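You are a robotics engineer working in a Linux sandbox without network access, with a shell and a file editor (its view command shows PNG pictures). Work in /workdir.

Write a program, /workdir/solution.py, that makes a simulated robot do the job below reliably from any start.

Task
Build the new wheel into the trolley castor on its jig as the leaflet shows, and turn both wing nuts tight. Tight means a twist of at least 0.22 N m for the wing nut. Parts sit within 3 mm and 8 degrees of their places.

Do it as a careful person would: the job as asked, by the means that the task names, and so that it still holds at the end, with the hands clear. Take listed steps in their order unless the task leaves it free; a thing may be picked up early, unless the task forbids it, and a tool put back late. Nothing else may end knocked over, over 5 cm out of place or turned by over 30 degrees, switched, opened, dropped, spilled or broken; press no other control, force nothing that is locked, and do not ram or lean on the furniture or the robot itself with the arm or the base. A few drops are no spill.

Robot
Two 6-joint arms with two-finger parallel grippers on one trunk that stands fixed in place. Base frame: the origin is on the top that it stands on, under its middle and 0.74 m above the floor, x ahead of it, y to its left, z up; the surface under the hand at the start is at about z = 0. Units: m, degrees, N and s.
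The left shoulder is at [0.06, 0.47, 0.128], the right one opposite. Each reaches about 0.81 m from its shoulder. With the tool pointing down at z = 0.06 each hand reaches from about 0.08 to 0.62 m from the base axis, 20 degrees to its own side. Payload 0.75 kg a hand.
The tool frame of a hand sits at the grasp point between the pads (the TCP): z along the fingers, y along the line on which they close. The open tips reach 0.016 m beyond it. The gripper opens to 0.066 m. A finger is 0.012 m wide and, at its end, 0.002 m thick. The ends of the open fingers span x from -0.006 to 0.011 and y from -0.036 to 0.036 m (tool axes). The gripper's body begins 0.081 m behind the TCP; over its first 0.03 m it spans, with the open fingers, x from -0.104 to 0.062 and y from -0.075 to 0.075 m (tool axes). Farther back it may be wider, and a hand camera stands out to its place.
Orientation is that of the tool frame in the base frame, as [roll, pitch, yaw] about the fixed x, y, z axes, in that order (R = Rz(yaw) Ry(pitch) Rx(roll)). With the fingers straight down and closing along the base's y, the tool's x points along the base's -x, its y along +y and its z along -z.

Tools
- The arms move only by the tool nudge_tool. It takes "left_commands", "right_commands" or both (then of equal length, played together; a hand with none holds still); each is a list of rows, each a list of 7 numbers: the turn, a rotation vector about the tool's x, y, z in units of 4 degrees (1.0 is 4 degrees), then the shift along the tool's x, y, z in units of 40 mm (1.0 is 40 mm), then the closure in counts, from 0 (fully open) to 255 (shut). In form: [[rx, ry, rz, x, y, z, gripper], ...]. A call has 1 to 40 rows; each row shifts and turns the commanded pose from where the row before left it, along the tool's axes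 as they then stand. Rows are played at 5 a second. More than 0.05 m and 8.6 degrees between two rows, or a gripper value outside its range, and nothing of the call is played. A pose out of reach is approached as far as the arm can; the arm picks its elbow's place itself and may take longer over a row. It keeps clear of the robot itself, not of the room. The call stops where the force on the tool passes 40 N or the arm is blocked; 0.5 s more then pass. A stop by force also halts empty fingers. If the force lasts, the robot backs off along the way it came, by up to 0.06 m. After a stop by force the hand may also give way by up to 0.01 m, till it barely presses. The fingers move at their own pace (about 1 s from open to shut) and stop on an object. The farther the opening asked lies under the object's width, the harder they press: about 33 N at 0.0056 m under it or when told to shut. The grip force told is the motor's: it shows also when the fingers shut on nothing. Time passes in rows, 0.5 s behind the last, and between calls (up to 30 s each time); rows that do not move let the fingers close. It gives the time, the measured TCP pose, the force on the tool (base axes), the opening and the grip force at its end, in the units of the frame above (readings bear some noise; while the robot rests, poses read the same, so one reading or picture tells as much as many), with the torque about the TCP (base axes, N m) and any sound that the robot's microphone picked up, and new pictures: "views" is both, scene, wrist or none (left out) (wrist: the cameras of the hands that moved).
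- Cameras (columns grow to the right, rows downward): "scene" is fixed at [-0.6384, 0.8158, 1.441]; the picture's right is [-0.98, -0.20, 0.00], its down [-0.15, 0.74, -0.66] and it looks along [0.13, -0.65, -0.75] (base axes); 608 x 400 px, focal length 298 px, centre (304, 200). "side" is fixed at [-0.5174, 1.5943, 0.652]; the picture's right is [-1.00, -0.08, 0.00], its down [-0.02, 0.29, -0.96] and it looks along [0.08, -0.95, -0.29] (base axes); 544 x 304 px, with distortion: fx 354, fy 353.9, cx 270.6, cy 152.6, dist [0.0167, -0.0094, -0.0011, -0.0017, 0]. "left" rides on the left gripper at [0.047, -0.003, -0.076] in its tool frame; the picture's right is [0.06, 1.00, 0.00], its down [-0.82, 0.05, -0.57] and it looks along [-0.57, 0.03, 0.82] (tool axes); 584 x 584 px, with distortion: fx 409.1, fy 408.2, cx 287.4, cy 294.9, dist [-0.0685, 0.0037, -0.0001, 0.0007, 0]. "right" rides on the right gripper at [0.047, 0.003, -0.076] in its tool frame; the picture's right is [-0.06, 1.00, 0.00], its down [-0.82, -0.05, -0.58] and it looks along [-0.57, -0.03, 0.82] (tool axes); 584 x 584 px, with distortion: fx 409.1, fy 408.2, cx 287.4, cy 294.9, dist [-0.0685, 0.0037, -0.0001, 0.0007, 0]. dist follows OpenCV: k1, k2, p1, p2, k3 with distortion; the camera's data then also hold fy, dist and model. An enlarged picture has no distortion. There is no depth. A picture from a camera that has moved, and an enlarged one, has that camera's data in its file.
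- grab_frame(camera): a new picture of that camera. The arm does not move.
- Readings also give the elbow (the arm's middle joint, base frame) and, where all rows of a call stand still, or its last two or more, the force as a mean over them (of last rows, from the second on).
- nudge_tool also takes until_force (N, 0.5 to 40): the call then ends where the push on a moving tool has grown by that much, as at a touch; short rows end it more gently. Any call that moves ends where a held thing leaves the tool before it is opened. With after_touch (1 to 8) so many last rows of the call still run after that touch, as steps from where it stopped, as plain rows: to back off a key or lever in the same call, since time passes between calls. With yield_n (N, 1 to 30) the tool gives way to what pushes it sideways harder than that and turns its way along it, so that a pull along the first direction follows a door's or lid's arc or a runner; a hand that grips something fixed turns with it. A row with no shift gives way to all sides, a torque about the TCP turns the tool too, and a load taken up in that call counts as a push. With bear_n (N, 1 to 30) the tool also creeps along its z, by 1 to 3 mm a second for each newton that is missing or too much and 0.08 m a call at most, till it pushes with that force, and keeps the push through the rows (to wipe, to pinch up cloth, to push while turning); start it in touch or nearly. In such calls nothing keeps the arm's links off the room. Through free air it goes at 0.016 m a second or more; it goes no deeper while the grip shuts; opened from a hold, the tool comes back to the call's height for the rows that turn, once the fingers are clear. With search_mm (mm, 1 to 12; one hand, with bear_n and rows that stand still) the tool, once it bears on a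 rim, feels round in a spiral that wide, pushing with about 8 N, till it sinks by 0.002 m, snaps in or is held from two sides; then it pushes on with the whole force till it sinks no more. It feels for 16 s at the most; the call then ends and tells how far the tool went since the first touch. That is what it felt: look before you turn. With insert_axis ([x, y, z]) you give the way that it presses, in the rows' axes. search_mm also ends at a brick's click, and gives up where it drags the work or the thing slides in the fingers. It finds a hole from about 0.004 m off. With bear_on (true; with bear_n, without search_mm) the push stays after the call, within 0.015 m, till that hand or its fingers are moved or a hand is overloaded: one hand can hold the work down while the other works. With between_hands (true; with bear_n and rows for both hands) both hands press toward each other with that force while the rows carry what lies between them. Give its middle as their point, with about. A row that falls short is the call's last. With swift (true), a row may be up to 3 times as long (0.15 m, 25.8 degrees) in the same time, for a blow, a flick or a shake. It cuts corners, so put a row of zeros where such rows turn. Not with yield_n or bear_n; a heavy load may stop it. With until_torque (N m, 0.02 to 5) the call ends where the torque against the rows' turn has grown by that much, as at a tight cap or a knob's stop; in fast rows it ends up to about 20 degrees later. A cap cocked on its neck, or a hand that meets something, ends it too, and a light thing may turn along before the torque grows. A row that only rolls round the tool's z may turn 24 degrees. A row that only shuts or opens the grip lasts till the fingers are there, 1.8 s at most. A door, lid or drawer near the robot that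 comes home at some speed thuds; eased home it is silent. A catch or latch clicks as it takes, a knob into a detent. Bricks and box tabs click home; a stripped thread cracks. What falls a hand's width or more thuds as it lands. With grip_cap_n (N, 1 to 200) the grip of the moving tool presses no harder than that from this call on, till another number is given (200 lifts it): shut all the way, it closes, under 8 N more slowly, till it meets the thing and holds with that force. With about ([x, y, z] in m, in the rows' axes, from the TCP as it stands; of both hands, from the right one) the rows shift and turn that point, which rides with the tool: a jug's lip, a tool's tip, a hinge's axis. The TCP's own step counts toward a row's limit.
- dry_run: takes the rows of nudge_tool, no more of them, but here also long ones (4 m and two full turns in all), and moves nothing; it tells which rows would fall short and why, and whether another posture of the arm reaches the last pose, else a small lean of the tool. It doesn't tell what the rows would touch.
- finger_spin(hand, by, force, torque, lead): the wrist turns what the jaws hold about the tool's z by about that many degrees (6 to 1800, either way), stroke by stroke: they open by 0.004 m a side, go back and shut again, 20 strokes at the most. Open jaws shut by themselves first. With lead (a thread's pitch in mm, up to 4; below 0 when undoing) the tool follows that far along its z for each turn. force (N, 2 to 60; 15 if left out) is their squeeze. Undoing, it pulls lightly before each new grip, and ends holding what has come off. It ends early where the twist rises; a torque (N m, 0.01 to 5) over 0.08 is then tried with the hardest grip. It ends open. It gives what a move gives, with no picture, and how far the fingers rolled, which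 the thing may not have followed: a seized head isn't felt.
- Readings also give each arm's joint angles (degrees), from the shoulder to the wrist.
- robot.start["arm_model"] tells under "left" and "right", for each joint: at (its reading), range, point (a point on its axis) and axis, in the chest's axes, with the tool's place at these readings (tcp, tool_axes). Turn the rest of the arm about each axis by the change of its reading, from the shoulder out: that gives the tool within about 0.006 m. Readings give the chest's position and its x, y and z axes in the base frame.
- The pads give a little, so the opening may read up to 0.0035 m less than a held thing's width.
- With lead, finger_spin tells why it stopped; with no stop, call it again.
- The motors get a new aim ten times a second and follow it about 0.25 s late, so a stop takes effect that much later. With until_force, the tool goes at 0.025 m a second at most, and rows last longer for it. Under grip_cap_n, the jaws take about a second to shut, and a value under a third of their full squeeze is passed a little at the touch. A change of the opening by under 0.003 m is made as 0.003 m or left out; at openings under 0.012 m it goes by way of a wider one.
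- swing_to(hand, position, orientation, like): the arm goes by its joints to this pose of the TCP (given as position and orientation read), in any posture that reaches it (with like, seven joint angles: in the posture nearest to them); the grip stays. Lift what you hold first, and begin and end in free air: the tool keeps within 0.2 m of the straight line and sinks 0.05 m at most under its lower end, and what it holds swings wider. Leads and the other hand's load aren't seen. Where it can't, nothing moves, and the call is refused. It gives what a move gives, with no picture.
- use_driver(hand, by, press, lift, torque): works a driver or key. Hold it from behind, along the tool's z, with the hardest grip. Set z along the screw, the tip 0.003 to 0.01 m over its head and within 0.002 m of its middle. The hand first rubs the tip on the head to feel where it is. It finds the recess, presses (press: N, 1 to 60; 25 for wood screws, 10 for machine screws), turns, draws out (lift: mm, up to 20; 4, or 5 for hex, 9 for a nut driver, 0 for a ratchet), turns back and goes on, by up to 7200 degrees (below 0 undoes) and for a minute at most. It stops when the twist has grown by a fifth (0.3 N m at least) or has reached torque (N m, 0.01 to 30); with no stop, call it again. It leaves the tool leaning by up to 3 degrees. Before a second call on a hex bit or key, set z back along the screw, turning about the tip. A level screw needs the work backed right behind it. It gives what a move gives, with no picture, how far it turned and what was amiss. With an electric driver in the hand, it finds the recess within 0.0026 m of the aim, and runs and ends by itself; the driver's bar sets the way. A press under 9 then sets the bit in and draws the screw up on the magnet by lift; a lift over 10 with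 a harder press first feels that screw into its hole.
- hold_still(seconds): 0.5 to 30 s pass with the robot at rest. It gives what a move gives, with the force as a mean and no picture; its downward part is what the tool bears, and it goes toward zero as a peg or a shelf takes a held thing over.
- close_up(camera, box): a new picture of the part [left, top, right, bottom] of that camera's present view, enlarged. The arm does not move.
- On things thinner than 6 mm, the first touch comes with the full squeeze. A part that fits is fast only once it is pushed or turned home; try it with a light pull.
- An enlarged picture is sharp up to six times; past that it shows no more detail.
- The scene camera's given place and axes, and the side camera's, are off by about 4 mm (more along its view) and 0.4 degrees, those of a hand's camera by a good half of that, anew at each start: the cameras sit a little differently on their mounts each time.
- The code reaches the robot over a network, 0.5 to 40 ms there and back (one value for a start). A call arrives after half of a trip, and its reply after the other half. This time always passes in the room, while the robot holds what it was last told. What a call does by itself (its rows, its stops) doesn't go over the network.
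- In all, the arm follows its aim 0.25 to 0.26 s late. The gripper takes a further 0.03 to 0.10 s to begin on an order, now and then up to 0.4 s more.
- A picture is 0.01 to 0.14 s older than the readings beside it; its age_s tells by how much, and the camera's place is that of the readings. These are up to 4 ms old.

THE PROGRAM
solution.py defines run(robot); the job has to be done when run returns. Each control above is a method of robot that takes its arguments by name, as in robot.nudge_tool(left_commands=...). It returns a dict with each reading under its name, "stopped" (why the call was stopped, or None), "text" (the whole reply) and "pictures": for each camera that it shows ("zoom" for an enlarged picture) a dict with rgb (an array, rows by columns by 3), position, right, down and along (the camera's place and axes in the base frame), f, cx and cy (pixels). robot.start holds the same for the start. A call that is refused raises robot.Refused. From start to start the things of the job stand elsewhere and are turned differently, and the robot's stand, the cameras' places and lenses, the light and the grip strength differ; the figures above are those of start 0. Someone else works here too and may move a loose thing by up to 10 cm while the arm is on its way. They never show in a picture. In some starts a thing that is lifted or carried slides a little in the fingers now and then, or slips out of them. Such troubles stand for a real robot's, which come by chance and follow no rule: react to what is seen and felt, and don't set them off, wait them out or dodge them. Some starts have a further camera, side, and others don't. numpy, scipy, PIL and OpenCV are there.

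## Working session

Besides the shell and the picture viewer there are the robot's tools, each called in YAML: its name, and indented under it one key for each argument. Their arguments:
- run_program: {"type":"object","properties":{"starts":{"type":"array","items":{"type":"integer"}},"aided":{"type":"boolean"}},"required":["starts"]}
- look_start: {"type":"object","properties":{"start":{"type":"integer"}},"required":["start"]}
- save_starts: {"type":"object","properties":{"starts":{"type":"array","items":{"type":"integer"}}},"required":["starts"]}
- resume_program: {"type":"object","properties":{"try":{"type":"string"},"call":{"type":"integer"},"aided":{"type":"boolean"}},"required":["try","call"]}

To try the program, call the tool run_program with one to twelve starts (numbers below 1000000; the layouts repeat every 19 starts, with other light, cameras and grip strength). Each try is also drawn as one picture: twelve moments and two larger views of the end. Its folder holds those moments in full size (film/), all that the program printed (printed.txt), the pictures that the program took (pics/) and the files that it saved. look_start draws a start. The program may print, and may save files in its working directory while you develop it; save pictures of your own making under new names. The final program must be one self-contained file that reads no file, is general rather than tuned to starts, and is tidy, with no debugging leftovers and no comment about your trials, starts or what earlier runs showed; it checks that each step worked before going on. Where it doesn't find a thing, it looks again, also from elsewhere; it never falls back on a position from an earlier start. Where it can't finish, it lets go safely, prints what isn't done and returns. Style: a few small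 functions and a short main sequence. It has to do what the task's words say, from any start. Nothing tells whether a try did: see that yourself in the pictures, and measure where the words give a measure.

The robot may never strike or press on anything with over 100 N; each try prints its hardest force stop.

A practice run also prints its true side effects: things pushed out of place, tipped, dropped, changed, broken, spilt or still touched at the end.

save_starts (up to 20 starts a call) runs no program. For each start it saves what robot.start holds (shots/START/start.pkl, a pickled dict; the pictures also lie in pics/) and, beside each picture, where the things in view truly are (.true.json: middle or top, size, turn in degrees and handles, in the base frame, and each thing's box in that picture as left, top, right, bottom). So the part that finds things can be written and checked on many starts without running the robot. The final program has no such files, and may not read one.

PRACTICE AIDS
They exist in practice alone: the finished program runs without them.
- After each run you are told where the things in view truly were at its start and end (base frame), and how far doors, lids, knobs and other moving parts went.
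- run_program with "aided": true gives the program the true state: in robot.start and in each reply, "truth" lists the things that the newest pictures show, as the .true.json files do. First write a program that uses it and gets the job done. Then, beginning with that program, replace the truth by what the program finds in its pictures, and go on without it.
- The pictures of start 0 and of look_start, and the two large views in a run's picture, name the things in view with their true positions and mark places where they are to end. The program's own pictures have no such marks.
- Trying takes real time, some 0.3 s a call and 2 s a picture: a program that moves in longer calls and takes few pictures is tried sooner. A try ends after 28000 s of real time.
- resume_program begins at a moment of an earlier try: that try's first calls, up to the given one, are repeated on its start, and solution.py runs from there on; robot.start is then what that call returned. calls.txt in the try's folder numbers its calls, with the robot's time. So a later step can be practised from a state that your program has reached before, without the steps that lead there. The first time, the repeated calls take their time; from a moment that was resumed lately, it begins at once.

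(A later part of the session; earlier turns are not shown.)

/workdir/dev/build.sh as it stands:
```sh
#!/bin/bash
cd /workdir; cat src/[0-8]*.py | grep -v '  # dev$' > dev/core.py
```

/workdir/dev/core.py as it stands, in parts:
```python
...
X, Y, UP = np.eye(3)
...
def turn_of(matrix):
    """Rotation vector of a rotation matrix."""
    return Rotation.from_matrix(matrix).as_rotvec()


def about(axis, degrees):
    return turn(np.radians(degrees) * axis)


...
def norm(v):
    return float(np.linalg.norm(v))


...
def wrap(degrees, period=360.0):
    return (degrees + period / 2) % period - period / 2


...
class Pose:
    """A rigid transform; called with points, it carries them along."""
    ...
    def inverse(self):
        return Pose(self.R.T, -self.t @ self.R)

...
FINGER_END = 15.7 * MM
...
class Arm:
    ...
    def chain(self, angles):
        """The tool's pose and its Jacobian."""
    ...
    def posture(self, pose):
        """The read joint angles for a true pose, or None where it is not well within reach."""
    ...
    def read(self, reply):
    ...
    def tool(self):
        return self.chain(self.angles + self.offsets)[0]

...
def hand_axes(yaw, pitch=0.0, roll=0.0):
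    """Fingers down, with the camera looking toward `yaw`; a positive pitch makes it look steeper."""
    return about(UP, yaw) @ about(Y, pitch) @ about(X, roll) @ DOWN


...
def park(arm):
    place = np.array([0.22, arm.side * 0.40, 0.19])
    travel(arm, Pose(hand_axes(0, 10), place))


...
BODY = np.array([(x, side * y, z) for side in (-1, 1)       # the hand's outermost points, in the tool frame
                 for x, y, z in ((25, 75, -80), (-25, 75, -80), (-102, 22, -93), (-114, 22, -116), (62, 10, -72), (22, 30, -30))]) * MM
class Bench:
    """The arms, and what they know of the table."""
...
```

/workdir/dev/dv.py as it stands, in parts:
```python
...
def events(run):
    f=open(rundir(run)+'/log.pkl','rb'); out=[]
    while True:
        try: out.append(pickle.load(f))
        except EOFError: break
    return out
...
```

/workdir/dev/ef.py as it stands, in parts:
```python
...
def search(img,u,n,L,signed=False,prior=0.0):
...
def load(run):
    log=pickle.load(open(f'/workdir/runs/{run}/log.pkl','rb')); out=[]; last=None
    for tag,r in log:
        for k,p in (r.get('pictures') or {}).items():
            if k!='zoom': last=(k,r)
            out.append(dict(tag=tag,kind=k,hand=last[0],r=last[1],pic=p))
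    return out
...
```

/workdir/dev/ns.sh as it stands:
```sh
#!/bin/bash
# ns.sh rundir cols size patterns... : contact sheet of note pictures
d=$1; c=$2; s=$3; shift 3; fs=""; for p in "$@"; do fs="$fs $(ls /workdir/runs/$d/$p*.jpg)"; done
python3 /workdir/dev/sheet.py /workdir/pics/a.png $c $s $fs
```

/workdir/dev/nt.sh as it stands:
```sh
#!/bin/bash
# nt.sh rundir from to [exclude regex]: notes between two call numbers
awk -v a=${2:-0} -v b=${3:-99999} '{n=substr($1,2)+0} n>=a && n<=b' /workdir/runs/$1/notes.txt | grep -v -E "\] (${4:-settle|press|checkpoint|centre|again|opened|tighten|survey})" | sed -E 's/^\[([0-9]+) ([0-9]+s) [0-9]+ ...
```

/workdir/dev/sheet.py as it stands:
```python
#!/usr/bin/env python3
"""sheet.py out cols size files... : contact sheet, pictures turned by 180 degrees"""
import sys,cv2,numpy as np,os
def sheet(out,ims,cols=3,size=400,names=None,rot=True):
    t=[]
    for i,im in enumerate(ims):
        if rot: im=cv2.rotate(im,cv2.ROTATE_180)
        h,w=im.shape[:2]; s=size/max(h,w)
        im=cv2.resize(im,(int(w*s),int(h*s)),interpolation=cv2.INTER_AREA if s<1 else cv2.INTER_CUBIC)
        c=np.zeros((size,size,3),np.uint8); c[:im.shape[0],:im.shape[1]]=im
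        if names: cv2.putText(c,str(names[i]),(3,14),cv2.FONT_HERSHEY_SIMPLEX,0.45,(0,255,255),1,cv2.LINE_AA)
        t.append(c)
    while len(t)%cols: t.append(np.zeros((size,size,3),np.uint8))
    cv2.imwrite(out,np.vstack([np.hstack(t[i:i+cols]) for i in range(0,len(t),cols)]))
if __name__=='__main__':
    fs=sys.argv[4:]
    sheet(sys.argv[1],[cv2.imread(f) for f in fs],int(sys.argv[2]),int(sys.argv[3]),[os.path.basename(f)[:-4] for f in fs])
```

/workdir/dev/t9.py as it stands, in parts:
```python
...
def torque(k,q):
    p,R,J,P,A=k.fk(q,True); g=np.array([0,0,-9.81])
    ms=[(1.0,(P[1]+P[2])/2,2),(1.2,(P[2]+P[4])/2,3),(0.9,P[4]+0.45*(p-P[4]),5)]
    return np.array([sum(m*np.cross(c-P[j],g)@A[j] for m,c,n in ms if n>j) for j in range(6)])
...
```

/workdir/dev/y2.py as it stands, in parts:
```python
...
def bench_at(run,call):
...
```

```bash
cd /workdir && python3 - <<'EOF'
import glob,re,numpy as np,collections
d=collections.defaultdict(list)
for f in sorted(glob.glob('/workdir/runs/02[34]_*/notes.txt')):
    for l in open(f):
        m=re.search(r'\] (placed|free|inspect) (.*?) n(\d+) (high=(\S+))?.*sup=(\S+)/(\d+)',l)
        if m: d[m.group(1),m.group(2)].append((round(float(m.group(6))*min(int(m.group(7))/40,1),2),f.split('/')[-2][2:].replace('_start',':')+'n'+m.group(3),m.group(5)))
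for k in sorted(d):
    v=sorted(d[k]); print(k,len(v),'med',v[len(v)//2][0],[x[:2] for x in v[:4]] if k[0]!='inspect' else [x[0] for x in v[::max(1,len(v)//12)]])
for k in sorted(d):
    if k[0]=='placed': print(k[1],sorted(round(float(x[2]),1) for x in d[k] if float(x[2])<3.5 or k[1] not in('bearing','wing nut')))
EOF
grep -h ' tip ' runs/024_*/notes.txt | sed -E 's/.*sup=//' | sort | head -8 | tr '\n' ' '; grep -B1 'pin was not' runs/024_start31/notes.txt runs/023_start10/notes.txt | cut -c1-170
```

```text
('free', 'bearing') 68 med 1.0 [(1.0, '3:0n008'), (1.0, '3:0n009'), (1.0, '3:0n028'), (1.0, '3:0n029')]
('free', 'brass spacer') 33 med 0.91 [(0.49, '3:6n019'), (0.59, '3:6n014'), (0.7, '3:10n022'), (0.73, '4:23n015')]
('free', 'side plate') 35 med 0.94 [(0.79, '3:10n053'), (0.82, '4:37n057'), (0.85, '3:10n063'), (0.86, '4:23n045')]
('free', 'thread guard') 58 med 0.86 [(0.61, '4:23n039'), (0.65, '3:10n044'), (0.66, '3:6n004'), (0.67, '4:21n004')]
('free', 'washer') 58 med 0.95 [(0.63, '4:23n060'), (0.77, '3:6n069'), (0.82, '4:22n050'), (0.84, '4:21n054')]
('free', 'wheel') 47 med 0.84 [(0.74, '4:47n020'), (0.77, '3:6n036'), (0.78, '3:9n021'), (0.78, '3:9n022')]
('free', 'wing nut') 85 med 0.79 [(0.0, '3:6n080'), (0.0, '4:30n057'), (0.05, '3:6n105'), (0.13, '3:6n137')]
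('inspect', 'bearing') 31 med 1.0 [0.76, 1.0, 1.0, 1.0, 1.0, 1.0, 1.0, 1.0, 1.0, 1.0, 1.0, 1.0, 1.0, 1.0, 1.0, 1.0]
('inspect', 'brass spacer') 19 med 0.91 [0.77, 0.79, 0.8, 0.8, 0.82, 0.83, 0.86, 0.89, 0.91, 0.91, 0.92, 0.93, 0.94, 0.94, 0.95, 0.95, 0.95, 0.95, 0.96]
('inspect', 'side plate') 22 med 0.95 [0.41, 0.44, 0.48, 0.85, 0.86, 0.88, 0.89, 0.9, 0.91, 0.94, 0.95, 0.95, 0.96, 0.96, 0.96, 0.97, 0.97, 0.98, 0.98, 0.98, 0.99, 0.99]
('inspect', 'thread guard') 30 med 0.84 [0.76, 0.79, 0.8, 0.81, 0.81, 0.81, 0.82, 0.84, 0.84, 0.84, 0.84, 0.86, 0.86, 0.86, 0.88]
('inspect', 'washer') 32 med 1.0 [0.96, 0.99, 1.0, 1.0, 1.0, 1.0, 1.0, 1.0, 1.0, 1.0, 1.0, 1.0, 1.0, 1.0, 1.0, 1.0]
('inspect', 'wheel') 17 med 0.95 [0.91, 0.92, 0.92, 0.93, 0.94, 0.94, 0.94, 0.94, 0.95, 0.95, 0.95, 0.95, 0.95, 0.96, 0.96, 0.97, 0.98]
('inspect', 'wing nut') 112 med 0.79 [0.23, 0.36, 0.42, 0.5, 0.55, 0.63, 0.74, 0.82, 0.83, 0.84, 0.85, 0.87, 0.89]
('placed', 'bearing') 52 med 1.0 [(0.19, '4:37n015'), (0.51, '4:37n014'), (0.61, '4:21n033'), (0.64, '4:37n012')]
('placed', 'brass spacer') 13 med 0.95 [(0.92, '4:23n019'), (0.92, '4:31n016'), (0.93, '3:0n019'), (0.93, '3:10n024')]
('placed', 'side plate') 16 med 0.91 [(0.24, '4:31n053'), (0.24, '4:31n066'), (0.71, '4:22n040'), (0.83, '4:23n050')]
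('placed', 'thread guard') 27 med 0.79 [(0.23, '4:21n038'), (0.34, '4:22n035'), (0.38, '4:30n036'), (0.66, '3:9n034')]
('placed', 'washer') 26 med 0.97 [(0.8, '3:6n065'), (0.81, '4:23n057'), (0.9, '4:47n043'), (0.92, '3:10n070')]
('placed', 'wheel') 13 med 0.91 [(0.89, '4:22n023'), (0.9, '3:6n038'), (0.9, '4:23n030'), (0.9, '4:31n026')]
('placed', 'wing nut') 93 med 0.84 [(0.14, '4:20n077'), (0.14, '4:20n078'), (0.2, '3:6n138'), (0.21, '4:37n075')]
bearing [-0.4, 1.2]
brass spacer [-0.7, -0.7, -0.7, -0.6, -0.5, -0.4, -0.2, -0.1, 0.1, 0.3, 0.5, 0.6, 0.9]
side plate [-2.0, -1.7, -1.0, -0.8, -0.6, -0.5, -0.4, -0.2, -0.1, -0.0, 0.0, 0.1, 0.1, 0.2, 0.4, 3.1]
thread guard [-1.1, -1.0, -1.0, -0.9, -0.9, -0.9, -0.5, -0.5, -0.5, -0.4, -0.4, -0.4, -0.4, -0.3, -0.3, -0.3, -0.3, -0.2, -0.2, -0.1, -0.1, -0.0, 0.6, 1.0, 1.1, 1.2, 1.7]
washer [-0.6, -0.1, 0.1, 0.1, 0.5, 0.6, 0.7, 0.7, 0.8, 0.8, 0.9, 0.9, 1.0, 1.1, 1.2, 1.2, 1.3, 1.4, 1.4, 1.7, 1.9, 1.9, 2.2, 2.3, 3.5, 4.0]
wheel [-0.6, -0.6, -0.5, -0.5, -0.4, -0.0, 0.0, -0.0, -0.0, -0.0, 0.0, 0.1, 0.6]
wing nut [-0.7, -0.1, -0.0, -0.0, -0.0, 0.0, 0.2, 0.2, 0.5, 0.6, 0.6, 0.7, 0.7, 0.8, 0.8, 0.8, 0.9, 1.2, 1.3, 1.4, 1.4, 1.4, 1.8, 1.9, 2.0, 2.0, 2.1, 2.1, 2.2, 2.2, 2.2, 2.3, 2.3, 2.4, 2.4, 2.5, 2.5, 2.5, 2.6, 2.6, 2.7, 2.7, 2.8, 3.0, 3.0]
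0.70/26 0.71/24 0.75/9 0.78/29 0.78/29 0.78/29 0.78/29 0.81/30 runs/024_start31/notes.txt-[409 530s 1077] tip  n045 shift=[-0.91, -0.39, -0.0] at=[303.3, 121.2, 82.0] tilt=0.0 sup=1.00/12
runs/024_start31/notes.txt:[409 530s 1077] TROUBLE   why=the pin was not seen at=[262.49, 140.21, 119.62]
--
runs/024_start31/notes.txt-[464 618s 1275] tip  n058 shift=[0.39, 1.2, -0.0] at=[303.6, 121.0, 82.0] tilt=0.0 sup=0.75/9
runs/024_start31/notes.txt:[464 618s 1275] TROUBLE   why=the pin was not seen at=[262.95, 136.31, 114.5]
--
runs/023_start10/notes.txt-[528 683s 1233] tip  n054 shift=[0.5, 0.3, 0.0] at=[238.4, -87.4, 82.0] tilt=0.0 sup=0.79/11
runs/023_start10/notes.txt:[528 683s 1233] TROUBLE   why=the pin was not seen at=[276.73, -108.84, 117.82]
```

```bash
cd /workdir && python3 dev/sheet.py pics/a.png 4 400 runs/024_start21/n038* runs/024_start22/n035* runs/024_start30/n036* runs/024_start31/n045* runs/024_start31/n058* runs/023_start10/n054* runs/024_start20/n077* runs/024_start37/n075* runs/023_start6/n019* runs/023_start6/n014* runs/024_start23/n039* runs/024_start23/n060*; dev/nt.sh 024_start20 690 790 | head -24;  dev/nt.sh 024_start37 700 900 | grep -B3 -A3 n075
```

```text
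692 free nut n072 at=[261.2,-21.2,96.0] tilt=0.2 sup=0.72/95
692 held shift=[0.3,0.06,-0.75,0.0,0.03,-0.33] support=0.72
692 tip n073 shift=[0.23,0.31,-0.0] at=[248.1,-42.8,82.0] tilt=0.0 sup=1.00/37
710 placed nut n074 high=7.35 at=[248.3,-42.8,75.4] tilt=1.2 sup=0.80/117
719 stroke wrist=89.29 torque=[0.04,0.01,0.05] force=[-0.6,-1.6,1.9] miss=[-0.52,1.92,2.9]
727 stroke wrist=89.32 torque=[-0.03,0.03,0.01] force=[0.2,0.6,1.0] miss=[-1.63,1.23,0.97]
731 stroke wrist=89.45 torque=[0.07,-0.05,0.05] force=[0.7,0.0,0.8] miss=[-0.85,1.61,2.05]
735 stroke wrist=89.49 torque=[-0.09,0.02,0.05] force=[-0.9,-2.1,0.9] miss=[-0.63,1.85,1.38]
737 placed nut n075 high=4.42 at=[248.2,-42.9,72.4] tilt=1.6 sup=0.90/128
746 stroke wrist=89.28 torque=[0.1,0.01,0.03] force=[-1.6,-4.2,0.1] miss=[-2.68,0.83,2.4]
755 stroke wrist=89.47 torque=[0.09,-0.01,0.04] force=[-3.5,-7.9,-0.6] miss=[-3.03,0.95,2.58]
759 stroke wrist=89.65 torque=[0.15,-0.03,0.01] force=[-2.1,-5.4,-0.4] miss=[-3.05,0.84,2.66]
763 stroke wrist=89.88 torque=[-0.02,0.06,0.01] force=[-0.6,-3.7,0.2] miss=[-4.38,0.61,2.53]
765 placed nut n076 high=2.39 at=[248.0,-42.8,70.4] tilt=1.8 sup=0.90/128
779 stroke wrist=89.65 torque=[-0.13,0.12,0.06] force=[1.3,0.1,2.6] miss=[-1.29,2.37,0.37]
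783 stroke wrist=89.29 torque=[0.09,-0.06,0.08] force=[0.3,-0.1,0.8] miss=[-1.27,2.28,0.7]
787 stroke wrist=89.27 torque=[0.24,-0.11,-0.01] force=[-5.1,-11.2,6.8] miss=[1.56,5.85,0.61]
```

View /workdir/pics/a.png

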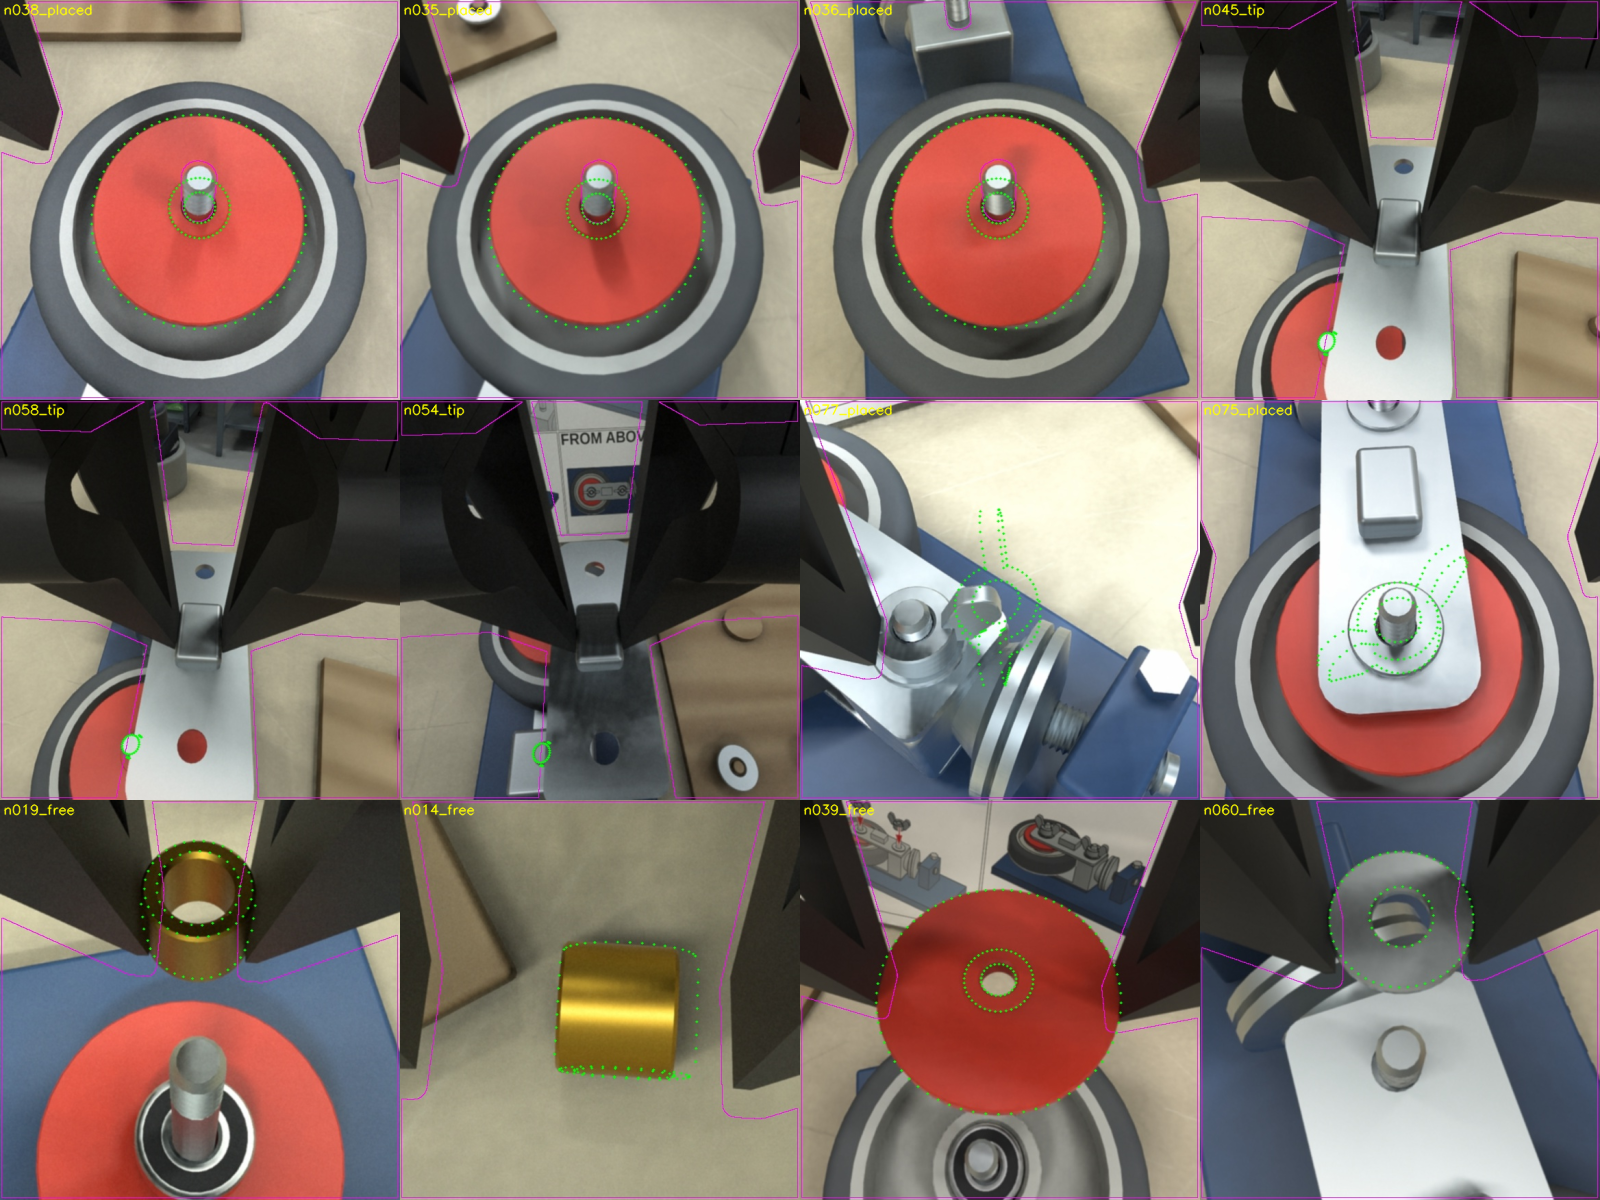

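```bash
cd /workdir && cat > dev/y4.py <<'EOF'
"""y4.py RUN HAND A B: hand relative to the nearest true nut"""
from y2 import *
run,h,a,b_=sys.argv[1],sys.argv[2],int(sys.argv[3]),int(sys.argv[4])
b,calls=bench_at(run,a); arm=[x for x in b.arms if x.name==h][0]
word=sys.argv[5] if len(sys.argv)>5 else 'nut'
for n in range(a,b_+1):
    e=calls[n-1]
    if 'left_position' not in e[2]: continue
    arm.read(e[2]); p=arm.tool(FINGER_END*UP)
    ts=sorted([t for t in e[2].get('truth') or [] if word in t['name']],key=lambda t:norm(t['centre']-p))
    s=''
    if ts: t=ts[0]; s=f"{word}{(np.array(t['centre'])*1e3).astype(int).tolist()} rel{wrap(t['yaw']-arm.tool.yaw,180):.0f} t{t['tilt']}"
    print(n,len(e[1][1].get(h+'_commands',[])),(p*1e3).round(1).tolist(),'lean%.0f w%.0f o%.0f'%(180-arm.tool.tilt,arm.wrist,arm.opening*1e3),'F',arm.force.round().astype(int).tolist(),'%.2f'%arm.torque[2],s,'MEET' if 'would meet' in e[2]['text'] else '', 'STOP' if e[2]['stopped'] else '')
EOF
python3 dev/y4.py 24:20 right 775 793 | sed 's/, /,/g'; dev/nt.sh 023_start6 130 235 | cut -c1-100
```

```text
775 1 [248.4,-41.2,83.3] lean1 w-135 o46 F [1,2,2] -0.03 nut[244,-42,80] rel0 t0  
776 1 [248.9,-42.1,83.3] lean0 w-135 o46 F [-1,-2,0] -0.06 nut[244,-42,80] rel0 t0  
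777 1 [248.1,-43.3,82.4] lean0 w-135 o46 F [0,-2,2] 0.00 nut[244,-42,80] rel0 t0  
778 1 [247.5,-43.6,81.8] lean0 w-135 o22 F [-1,-3,0] -0.02 nut[244,-42,80] rel0 t0  
779 38 [249.3,-45.2,80.1] lean1 w90 o22 F [1,0,3] 0.06 nut[244,-42,79] rel50 t0  
780 1 [249.1,-44.4,80.0] lean1 w90 o47 F [1,2,2] 0.03 nut[244,-42,79] rel51 t0  
781 12 [248.1,-44.5,79.8] lean1 w-132 o47 F [-1,-2,0] -0.04 nut[244,-42,79] rel9 t0  
782 1 [247.8,-45.6,80.3] lean1 w-132 o22 F [-3,-6,-1] -0.03 nut[244,-42,79] rel9 t0  
783 37 [249.3,-45.1,79.8] lean1 w89 o22 F [0,0,1] 0.08 nut[244,-42,78] rel51 t0  
784 1 [248.9,-44.6,79.8] lean1 w90 o47 F [1,4,2] 0.03 nut[244,-42,78] rel51 t0  
785 12 [248.8,-45.0,79.6] lean1 w-132 o47 F [-1,1,2] 0.00 nut[244,-42,78] rel10 t0  
786 1 [248.7,-44.8,79.5] lean1 w-132 o22 F [2,3,1] 0.02 nut[244,-42,78] rel9 t0  
787 38 [246.5,-48.7,79.9] lean2 w89 o20 F [-5,-11,7] -0.01 nut[244,-42,78] rel57 t0  
788 1 [244.1,-49.5,80.4] lean2 w90 o44 F [-7,-14,8] -0.03 nut[247,-34,78] rel64 t0  
789 12 [253.0,-46.2,80.6] lean0 w-132 o48 F [1,-1,2] -0.07 nut[247,-34,78] rel-62 t0  
790 2 [241.8,-41.0,84.5] lean0 w-132 o47 F [3,7,-1] 0.03 nut[247,-34,78] rel-58 t0  
791 1 [244.7,-41.8,83.0] lean1 w-131 o47 F [0,-1,2] 0.00 nut[247,-34,78] rel-57 t0  
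792 1 [249.0,-43.2,80.7] lean0 w-131 o47 F [0,1,2] 0.04 nut[247,-34,78] rel-56 t0  
793 1 [248.9,-42.8,80.4] lean0 w-131 o47 F [0,1,2] 0.02 nut[247,-34,78] rel-56 t0  
130 inspect spacer n012 at=[344.8,430.7,15.2] tilt=82.5 sup=0.80/73
130 grip arm=left ready=False lean=108.55
133 spot at=[152.0,-4.0,0.0] room=95.94
137 free spacer n014 at=[347.4,432.8,11.8] tilt=82.6 sup=0.59/54
147 gripped opening=11.3 force=25.5
162 inspect spacer n015 at=[142.9,1.4,4.7] tilt=90.1 sup=0.77/70
162 grip arm=left ready=False lean=64.13
162 spot at=[152.0,-4.0,0.0] room=95.94
166 free spacer n016 at=[143.2,1.8,3.0] tilt=90.1 sup=0.90/44
176 gripped opening=12.2 force=26.1
194 inspect spacer n017 at=[156.5,-3.9,0.9] tilt=0.7 sup=0.82/64
194 grip arm=left ready=True lean=0.0
198 free spacer n018 at=[156.8,-3.6,-0.6] tilt=0.0 sup=0.91/70
206 gripped opening=12.4 force=26.0
211 free spacer n019 at=[300.1,159.5,96.6] tilt=0.5 sup=0.63/31
211 held shift=[-0.23,0.25,2.4,0.0,0.01,0.14] support=0.63
211 tip n020 shift=[0.09,-0.06,0.0] at=[287.7,160.6,82.0] tilt=0.0 sup=0.89/33
226 placed spacer n021 high=0.32 at=[286.8,160.7,37.3] tilt=3.1 sup=0.93/57
226 ===== wheel 
233 inspect wheel n023 at=[306.9,-182.9,12.0] tilt=3.9 sup=0.97/272
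233 grip arm=right ready=False lean=0.0
233 spot at=[152.0,-4.0,0.0] room=95.94
235 free wheel n024 at=[306.8,-182.9,11.9] tilt=3.9 sup=0.89/221
```

```bash
cd /workdir && grep -n '===== wing' runs/024_start36/notes.txt runs/024_start21/notes.txt runs/024_start47/notes.txt | cut -c1-70; dev/nt.sh 024_start36 600 930 'settle|press|checkpoint|centre|again|opened|tighten|survey|jig|stroke|placed|free' | cut -c1-90 | head -60; for s in 36 21; do python3 - $s <<'EOF'
import sys; sys.path.insert(0,'/workdir/dev')
from dv import *
ev=[e for e in events('24:'+sys.argv[1]) if e[0]=='call']; last=-9
for n,e in enumerate(ev):
    if 'would meet' in e[2].get('text',''):
        if n>last+3: print(n+1,e[2]['right_position'],e[2]['right_orientation'],e[2]['right_joint angles'])
        last=n
EOF
done
```

```text
runs/024_start36/notes.txt:359:[466 553s 1231] ===== wing nut 
runs/024_start36/notes.txt:461:[595 781s 2126] ===== wing nut 
runs/024_start21/notes.txt:435:[556 640s 1570] ===== wing nut 
runs/024_start21/notes.txt:551:[710 898s 2760] ===== wing nut 
runs/024_start47/notes.txt:338:[439 506s 1124] ===== wing nut 
runs/024_start47/notes.txt:499:[617 727s 1881] ===== wing nut 
605 inspect nut n065 at=[113.4,-309.6,12.8] tilt=121.0 sup=0.89/140
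605 grip arm=right ready=False lean=82.98
605 spot at=[48.0,-208.0,0.0] room=80.0
608 TROUBLE why=the right arm would meet the robot at=[94.38,-311.62,68.94]
618 inspect nut n067 at=[113.4,-309.9,12.6] tilt=120.9 sup=0.84/128
618 grip arm=right ready=False lean=73.88
621 spot at=[52.0,-188.0,0.0] room=75.99
624 TROUBLE why=the right arm would meet the robot at=[95.14,-310.36,80.32]
635 inspect nut n070 at=[113.1,-309.7,12.5] tilt=120.8 sup=0.84/129
635 grip arm=right ready=False lean=101.85
638 spot at=[52.0,-188.0,0.0] room=75.99
649 gripped opening=13.7 force=33.2
651 TROUBLE why=the nut did not come up in the fingers at=[95.88,-313.18,46.78]
661 inspect nut n074 at=[113.3,-309.5,12.0] tilt=120.9 sup=0.83/127
661 grip arm=right ready=False lean=101.91
664 spot at=[52.0,-192.0,0.0] room=75.99
668 TROUBLE why=the right arm would meet the robot at=[96.15,-311.43,43.85]
679 inspect nut n078 at=[113.3,-309.4,12.5] tilt=121.0 sup=0.87/133
679 grip arm=right ready=False lean=97.45
682 spot at=[52.0,-196.0,0.0] room=75.99
696 gripped opening=14.1 force=33.2
698 TROUBLE why=the nut did not come up in the fingers at=[100.33,-313.83,47.28]
708 inspect nut n082 at=[113.4,-310.9,12.8] tilt=121.0 sup=0.89/140
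708 grip arm=right ready=False lean=97.46
711 spot at=[52.0,-200.0,0.0] room=75.13
721 gripped opening=0.0 force=22.9
723 TROUBLE why=the nut did not come up in the fingers at=[98.99,-312.64,47.13]
733 inspect nut n086 at=[113.4,-310.8,12.3] tilt=120.9 sup=0.81/124
733 grip arm=right ready=False lean=97.4
736 spot at=[52.0,-196.0,0.0] room=73.58
750 gripped opening=0.0 force=24.2
752 TROUBLE why=the nut did not come up in the fingers at=[102.23,-314.81,47.11]
762 inspect nut n090 at=[113.2,-311.0,13.0] tilt=120.9 sup=0.87/138
762 grip arm=right ready=False lean=97.38
765 spot at=[56.0,-204.0,0.0] room=71.94
769 TROUBLE why=the right arm would meet the robot at=[99.89,-311.01,45.18]
779 inspect nut n094 at=[113.2,-311.0,12.4] tilt=120.9 sup=0.92/145
779 grip arm=right ready=False lean=120.92
782 spot at=[52.0,-196.0,0.0] room=73.58
795 gripped opening=36.3 force=33.5
813 inspect nut n097 at=[48.2,-195.5,7.5] tilt=90.3 sup=0.74/107
813 grip arm=right ready=False lean=52.27
816 spot at=[52.0,-196.0,0.0] room=75.9
827 gripped opening=36.3 force=32.2
846 inspect nut n100 at=[48.8,-190.4,-0.9] tilt=0.6 sup=0.80/102
846 grip arm=right ready=True lean=0.0
858 gripped opening=36.3 force=32.3
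863 held shift=[0.65,-0.03,-1.09,-0.01,0.02,0.07] support=0.74
863 tip n103 shift=[-0.49,0.5,0.0] at=[143.9,57.9,82.0] tilt=0.0 sup=0.92/34
608 [0.0931, -0.3049, 0.0672] [177.0, -39.2, 10.9] [121.4, -18.1, 0.0, 152.5, -37.6, 69.7, -47.3]
624 [0.0932, -0.3036, 0.0781] [-177.6, 48.1, -169.4] [127.8, -14.1, 0.0, 151.9, -41.4, 76.0, 141.1]
642 [0.0981, -0.3054, 0.0375] [179.2, -19.7, 9.8] [100.5, -23.2, 0.0, 155.5, -25.5, 51.7, -72.5]
647 [0.0976, -0.307, 0.0243] [177.1, -19.2, 9.1] [100.1, -18.8, 0.0, 155.6, -25.6, 49.5, -70.8]
668 [0.0972, -0.3054, 0.0428] [178.9, -19.8, 10.2] [100.9, -24.1, 0.0, 154.8, -24.9, 53.5, -73.4]
686 [0.1009, -0.3051, 0.0401] [-179.2, 24.6, -170.2] [105.1, -22.3, 0.0, 155.8, -30.7, 54.0, 115.5]
694 [0.1017, -0.3066, 0.0265] [-176.6, 23.1, -168.7] [103.1, -18.4, 0.0, 156.1, -30.0, 50.9, 113.4]
715 [0.0996, -0.3052, 0.0411] [-178.3, 24.0, -170.2] [104.8, -21.9, 0.0, 155.0, -29.5, 54.7, 114.3]
740 [0.1018, -0.3069, 0.0388] [-178.2, 24.4, -170.3] [104.6, -21.7, 0.0, 155.6, -30.2, 54.3, 114.8]
769 [0.1003, -0.3048, 0.044] [-178.8, 24.2, -171.1] [104.6, -22.6, 0.0, 154.8, -29.5, 55.3, 114.5]
572 [0.1511, -0.3564, 0.0492] [178.3, -1.4, -152.5] [48.4, -30.4, 0.0, 154.4, 2.6, 56.8, 19.4]
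719 [0.1481, -0.3565, 0.0663] [178.6, -1.8, -151.6] [49.4, -33.2, 0.0, 152.3, 2.3, 62.2, 19.8]
```

```bash
cd /workdir && cat dev/mk.sh; cat > exp/e8.py <<'EOF'


def run(robot):
    bench = Bench(robot)
    arm = bench.arms[1]
    park(arm)
    rng = np.random.default_rng(0)
    out = []
    for i in range(700):
        r, h = rng.uniform(0.12, 0.24), rng.uniform(10, 110)
        p = arm.shoulder * [1, 1, 0] + r * about(UP, h)[:, 0] + UP * rng.choice([0.02, 0.05, 0.09])
        pose = Pose(hand_axes(rng.uniform(0, 360), rng.choice([0, 0, 0, 19, 38, -23, -47])), p)
        goal = arm.posture(pose)
        body = pose(BODY)
        d = np.linalg.norm((body - arm.shoulder)[:, :2], axis=1).min()
        if goal is None or d < 0.05 or d > 0.135:
            continue
        poses = [arm.chain(arm.angles + s * (goal - arm.angles))[0] for s in np.linspace(0, 1, 4)]
        steps = [a.inverse() @ b for a, b in zip(poses, poses[1:])]
        rows = [[float(v) for v in (*(np.degrees(turn_of(s.R)) / 4), *(s.t / 0.04), 0)] for s in steps]
        reply = robot.dry_run(right_commands=rows)
        if len(out) < 4:
            print(reply)
        out.append((pose.R, pose.t, goal, reply["text"]))
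    _pickle.dump(out, open("dry.pkl", "wb"))
    print(len(out))
EOF
dev/mk.sh exp/e8.py
```

```text
#!/bin/bash
# mk.sh experiment.py : solution.py = sources + harness + experiment
cd /workdir; dev/build.sh; cat src/[0-8]*.py dev/hook.py $1 > solution.py; python3 -m py_compile solution.py
```

run_program:
  starts: [0]
  aided: true

```text
start 0: the program ran to its end; ended at 15 s after 403 calls; force stops 0; side effects: none; picture: runs/025_start0/film.png
truly, at the start (base frame, m): castor fork middle [0.273, 0.055, 0.041], turned 137.0 degrees; thread guard middle [0.235, 0.331, 0.019], turned 88.0 degrees; thread guard middle [0.233, 0.241, 0.019], turned 88.0 degrees; ball bearing middle [0.326, 0.348, 0.02], turned 88.0 degrees; ball bearing middle [0.322, 0.218, 0.02], turned 88.0 degrees; brass spacer middle [0.383, 0.388, 0.007], turned -61.0 degrees; new trolley wheel middle [0.321, -0.183, 0.027], turned 91.0 degrees; fork side plate middle [0.318, -0.303, 0.026], turned 1.0 degrees; hub parts board middle [0.279, 0.285, 0.01], turned -92.0 degrees; castor leaflet middle [0.513, 0.035, 0.133], turned -88.0 degrees; wheel board middle [0.292, -0.239, 0.01], turned -89.0 degrees
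truly, at the end (base frame, m): castor fork middle [0.273, 0.055, 0.041], turned 137.0 degrees; thread guard middle [0.235, 0.331, 0.019], turned 88.0 degrees; thread guard middle [0.233, 0.241, 0.019], turned 88.0 degrees; ball bearing middle [0.326, 0.348, 0.02], turned 88.0 degrees; ball bearing middle [0.322, 0.218, 0.02], turned 88.0 degrees; brass spacer middle [0.383, 0.388, 0.007], turned -61.0 degrees; new trolley wheel middle [0.321, -0.183, 0.027], turned 91.0 degrees; fork side plate middle [0.318, -0.303, 0.026], turned 1.0 degrees; wing nut middle [0.148, -0.314, 0.01], turned 101.0 degrees; wheel board middle [0.292, -0.239, 0.01], turned -89.0 degrees; hub parts board middle [0.279, 0.285, 0.01], turned -92.0 degrees; castor leaflet middle [0.513, 0.035, 0.133], turned -88.0 degrees
8, 0.02], 'yaw': -89.0, 'tilt': 0, 'foot_top_z': [0.0, 0.02]}, {'name': 'hub parts board', 'centre': [0.279, 0.285, 0.01], 'size': [0.19, 0.17, 0.02], 'yaw': -92.0, 'tilt': 0, 'foot_top_z': [0.0, 0.02]}, {'name': 'castor leaflet', 'centre': [0.513, 0.035, 0.133], 'size': [0.42, 0.193, 0.265], 'yaw': -88.0, 'tilt': 0, 'foot_top_z': [0.0, 0.265]}], 'pictures': {}}
{'stopped': None, 'text': "right hand would fall short: row 3 (row 3: the arm would meet the robot's body; short by 0.021 m and 10.0 degrees; no clear posture reaches the last pose from here; it does with the tool turned by [-10.0, 1.0, -11.0] degrees about the base axes)", 'right hand would fall short': "row 3 (row 3: the arm would meet the robot's body; short by 0.021 m and 10.0 degrees; no clear posture reaches the last pose from here; it does with the tool turned by [-10.0, 1.0, -11.0] degrees about the base axes)", 'truth': [{'name': 'castor fork', 'centre': [0.273, 0.055, 0.041], 'size': [0.22, 0.1, 0.082], 'yaw':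 137.0, 'tilt': 0, 'foot_top_z': [0.0, 0.082]}, {'name': 'thread guard', 'centre': [0.235, 0.331, 0.019], 'size': [0.058, 0.058, 0.006], 'yaw': 88.0, 'tilt': 0, 'foot_top_z': [0.016, 0.022]}, {'name': 'thread guard', 'centre': [0.233, 0.241, 0.019], 'size': [0.058, 0.058, 0.006], 'yaw': 88.0, 'tilt': 0, 'foot_top_z': [0.016, 0.022]}, {'name': 'ball bearing', 'centre': [0.326, 0.348, 0.02], 'size': [0.022, 0.021, 0.007], 'yaw': 88.0, 'tilt': 0, 'foot_top_z': [0.016, 0.023]}, {'name': 'ball bearing', 'centre': [0.322, 0.218, 0.02], 'size': [0.022, 0.021, 0.007], 'yaw': 88.0, 'tilt': 0, 'foot_top_z': [0.016, 0.023]}, {'name': 'brass spacer', 'centre': [0.383, 0.388, 0.007], 'size': [0.014, 0.013, 0.012], 'yaw': -61.0, 'tilt': 90, 'foot_top_z': [-0.002, 0.015]}, {'name': 'new trolley wheel', 'centre': [0.321, -0.183, 0.027], 'size': [0.096, 0.096, 0.026], 'yaw': 91.0, 'tilt': 0, 'foot_top_z': [0.014, 0.04]}, {'name': 'fork side plate', 'centre': [0.318, -0.303, 0.026], 'size': [0.101, 0.036, 0.012], 'yaw': 1.0, 'tilt': 0, 'foot_top_z': [0.02, 0.032]}, {'name': 'wheel board', 'centre': [0.292, -0.239, 0.01], 'size': [0.24, 0.18, 0.02], 'yaw': -89.0, 'tilt': 0, 'foot_top_z': [0.0, 0.02]}, {'name': 'hub parts board', 'centre': [0.279, 0.285, 0.01], 'size': [0.19, 0.17, 0.02], 'yaw': -92.0, 'tilt': 0, 'foot_top_z': [0.0, 0.02]}, {'name': 'castor leaflet', 'centre': [0.513, 0.035, 0.133], 'size': [0.42, 0.193, 0.265], 'yaw': -88.0, 'tilt': 0, 'foot_top_z': [0.0, 0.265]}], 'pictures': {}}
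402
```

```bash
cd /workdir && cat > /tmp/a.py <<'EOF'
import sys; sys.path.insert(0,'/workdir/dev')
from dv import *
import collections
out=pickle.load(open('/workdir/runs/025_start0/dry.pkl','rb'))
print(collections.Counter(('meet' in o[3], 'short' in o[3]) for o in out), [o[3] for o in out if 'meet' not in o[3]][:1])
sh=np.array([0.06,-0.47,0.128]); y=np.array(['meet' in o[3] for o in out])
def best(f,name):
    ts=np.sort(f); e=[((f<t)!=y).sum() for t in ts]; t=ts[np.argmin(e)]
    print(name,'thr %.3f err %d'%(t,min(e)),'max colliding %.3f'%f[y].max(),'95%% %.3f'%np.percentile(f[y],95),'min free %.3f'%f[~y].min())
P=[Pose(o[0],o[1]) for o in out]
best(np.array([np.linalg.norm((p(BODY)-sh)[:,:2],axis=1).min() for p in P]),'axis')
best(np.array([np.linalg.norm((p(BODY)-sh),axis=1).min() for p in P]),'ball')
best(-np.degrees([o[2][2] for o in out]),'elbow')
f=np.array([np.linalg.norm((p(BODY)-sh)[:,:2],axis=1) for p in P]); k=f.argmin(1)%6
for j in range(6):
    m=k==j
    if m.any(): print(j,m.sum(),'coll',np.sort(f.min(1)[m&y]*1e3).round()[-6:],'free',np.sort(f.min(1)[m&~y]*1e3).round()[:6])
EOF
python3 /tmp/a.py
```

```text
Counter({(False, False): 227, (True, True): 175}) ['every row is in reach']
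axis thr 0.104 err 105 max colliding 0.126 95% 0.114 min free 0.052
ball thr 0.096 err 106 max colliding 0.137 95% 0.123 min free 0.053
elbow thr -153.835 err 104 max colliding -137.541 95% -142.538 min free -163.228
0 146 coll [108. 108. 112. 115. 117. 121.] free [65. 74. 75. 80. 82. 83.]
1 102 coll [101. 103. 104. 105. 116. 123.] free [68. 69. 72. 79. 87. 88.]
2 11 coll [ 69. 103. 110. 112. 123. 123.] free [57.]
3 92 coll [89. 90. 91. 92. 97. 97.] free [52. 53. 53. 54. 54. 54.]
4 49 coll [ 99. 101. 103. 103. 113. 122.] free [57. 69. 71. 79. 88. 92.]
5 2 coll [110. 126.] free []
```

```bash
cd /workdir && dev/nt.sh 024_start47 617 740 'settle|checkpoint' | cut -c1-100 | head -34; f=$(dev/nt.sh 024_start47 617 660 'settle|checkpoint' | grep -o 'n[0-9][0-9][0-9]' | head -4); dev/ns.sh 024_start47 2 700 $f
```

```text
617 placed nut n059 high=0.23 at=[225.2,53.4,67.2] tilt=0.8 sup=0.74/104
617 ===== nut 
620 jig shift=[-0.76,-0.35,1.3,-0.5,0.58,-0.1] at=[228.7,-6.3,1.3] tilt=0.8 sup=0.94/117
623 inspect nut n060
626 survey n061 spot=[140.0,-260.0,0.0]
628 survey n062 spot=[140.0,-310.0,10.0]
630 survey n063 spot=[50.0,-220.0,10.0]
632 survey n064 spot=[150.0,-150.0,10.0]
634 survey n065 spot=[270.0,-260.0,10.0]
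636 survey n066 spot=[340.0,-150.0,10.0]
638 survey n067 spot=[330.0,-390.0,10.0]
640 survey n068 spot=[170.0,-30.0,10.0]
642 survey n069 spot=[300.0,-40.0,10.0]
645 survey n070 spot=[170.0,30.0,10.0]
649 inspect nut n071 at=[244.5,-40.0,10.4] tilt=2.7 sup=0.40/51
652 survey n072 spot=[0.3,-0.54,0.01]
655 survey n073 spot=[300.0,40.0,10.0]
657 survey n074 spot=[150.0,150.0,10.0]
659 survey n075 spot=[340.0,150.0,10.0]
661 survey n076 spot=[50.0,220.0,10.0]
663 survey n077 spot=[270.0,260.0,10.0]
665 survey n078 spot=[140.0,310.0,10.0]
667 survey n079 spot=[330.0,390.0,10.0]
669 survey n080 spot=[0.3,0.54,0.01]
669 TROUBLE why=no nut was found at=[0.29,0.54,0.21]
672 jig shift=[-0.25,-0.37,1.29,-0.35,0.6,-0.13] at=[229.2,-6.4,1.3] tilt=0.7 sup=0.96/116
675 survey n081 spot=[0.29,0.54,0.0]
677 survey n082 spot=[330.0,390.0,10.0]
679 survey n083 spot=[140.0,310.0,10.0]
681 survey n084 spot=[270.0,260.0,10.0]
683 survey n085 spot=[340.0,150.0,10.0]
685 survey n086 spot=[50.0,220.0,10.0]
687 survey n087 spot=[150.0,150.0,10.0]
689 survey n088 spot=[300.0,40.0,10.0]
```

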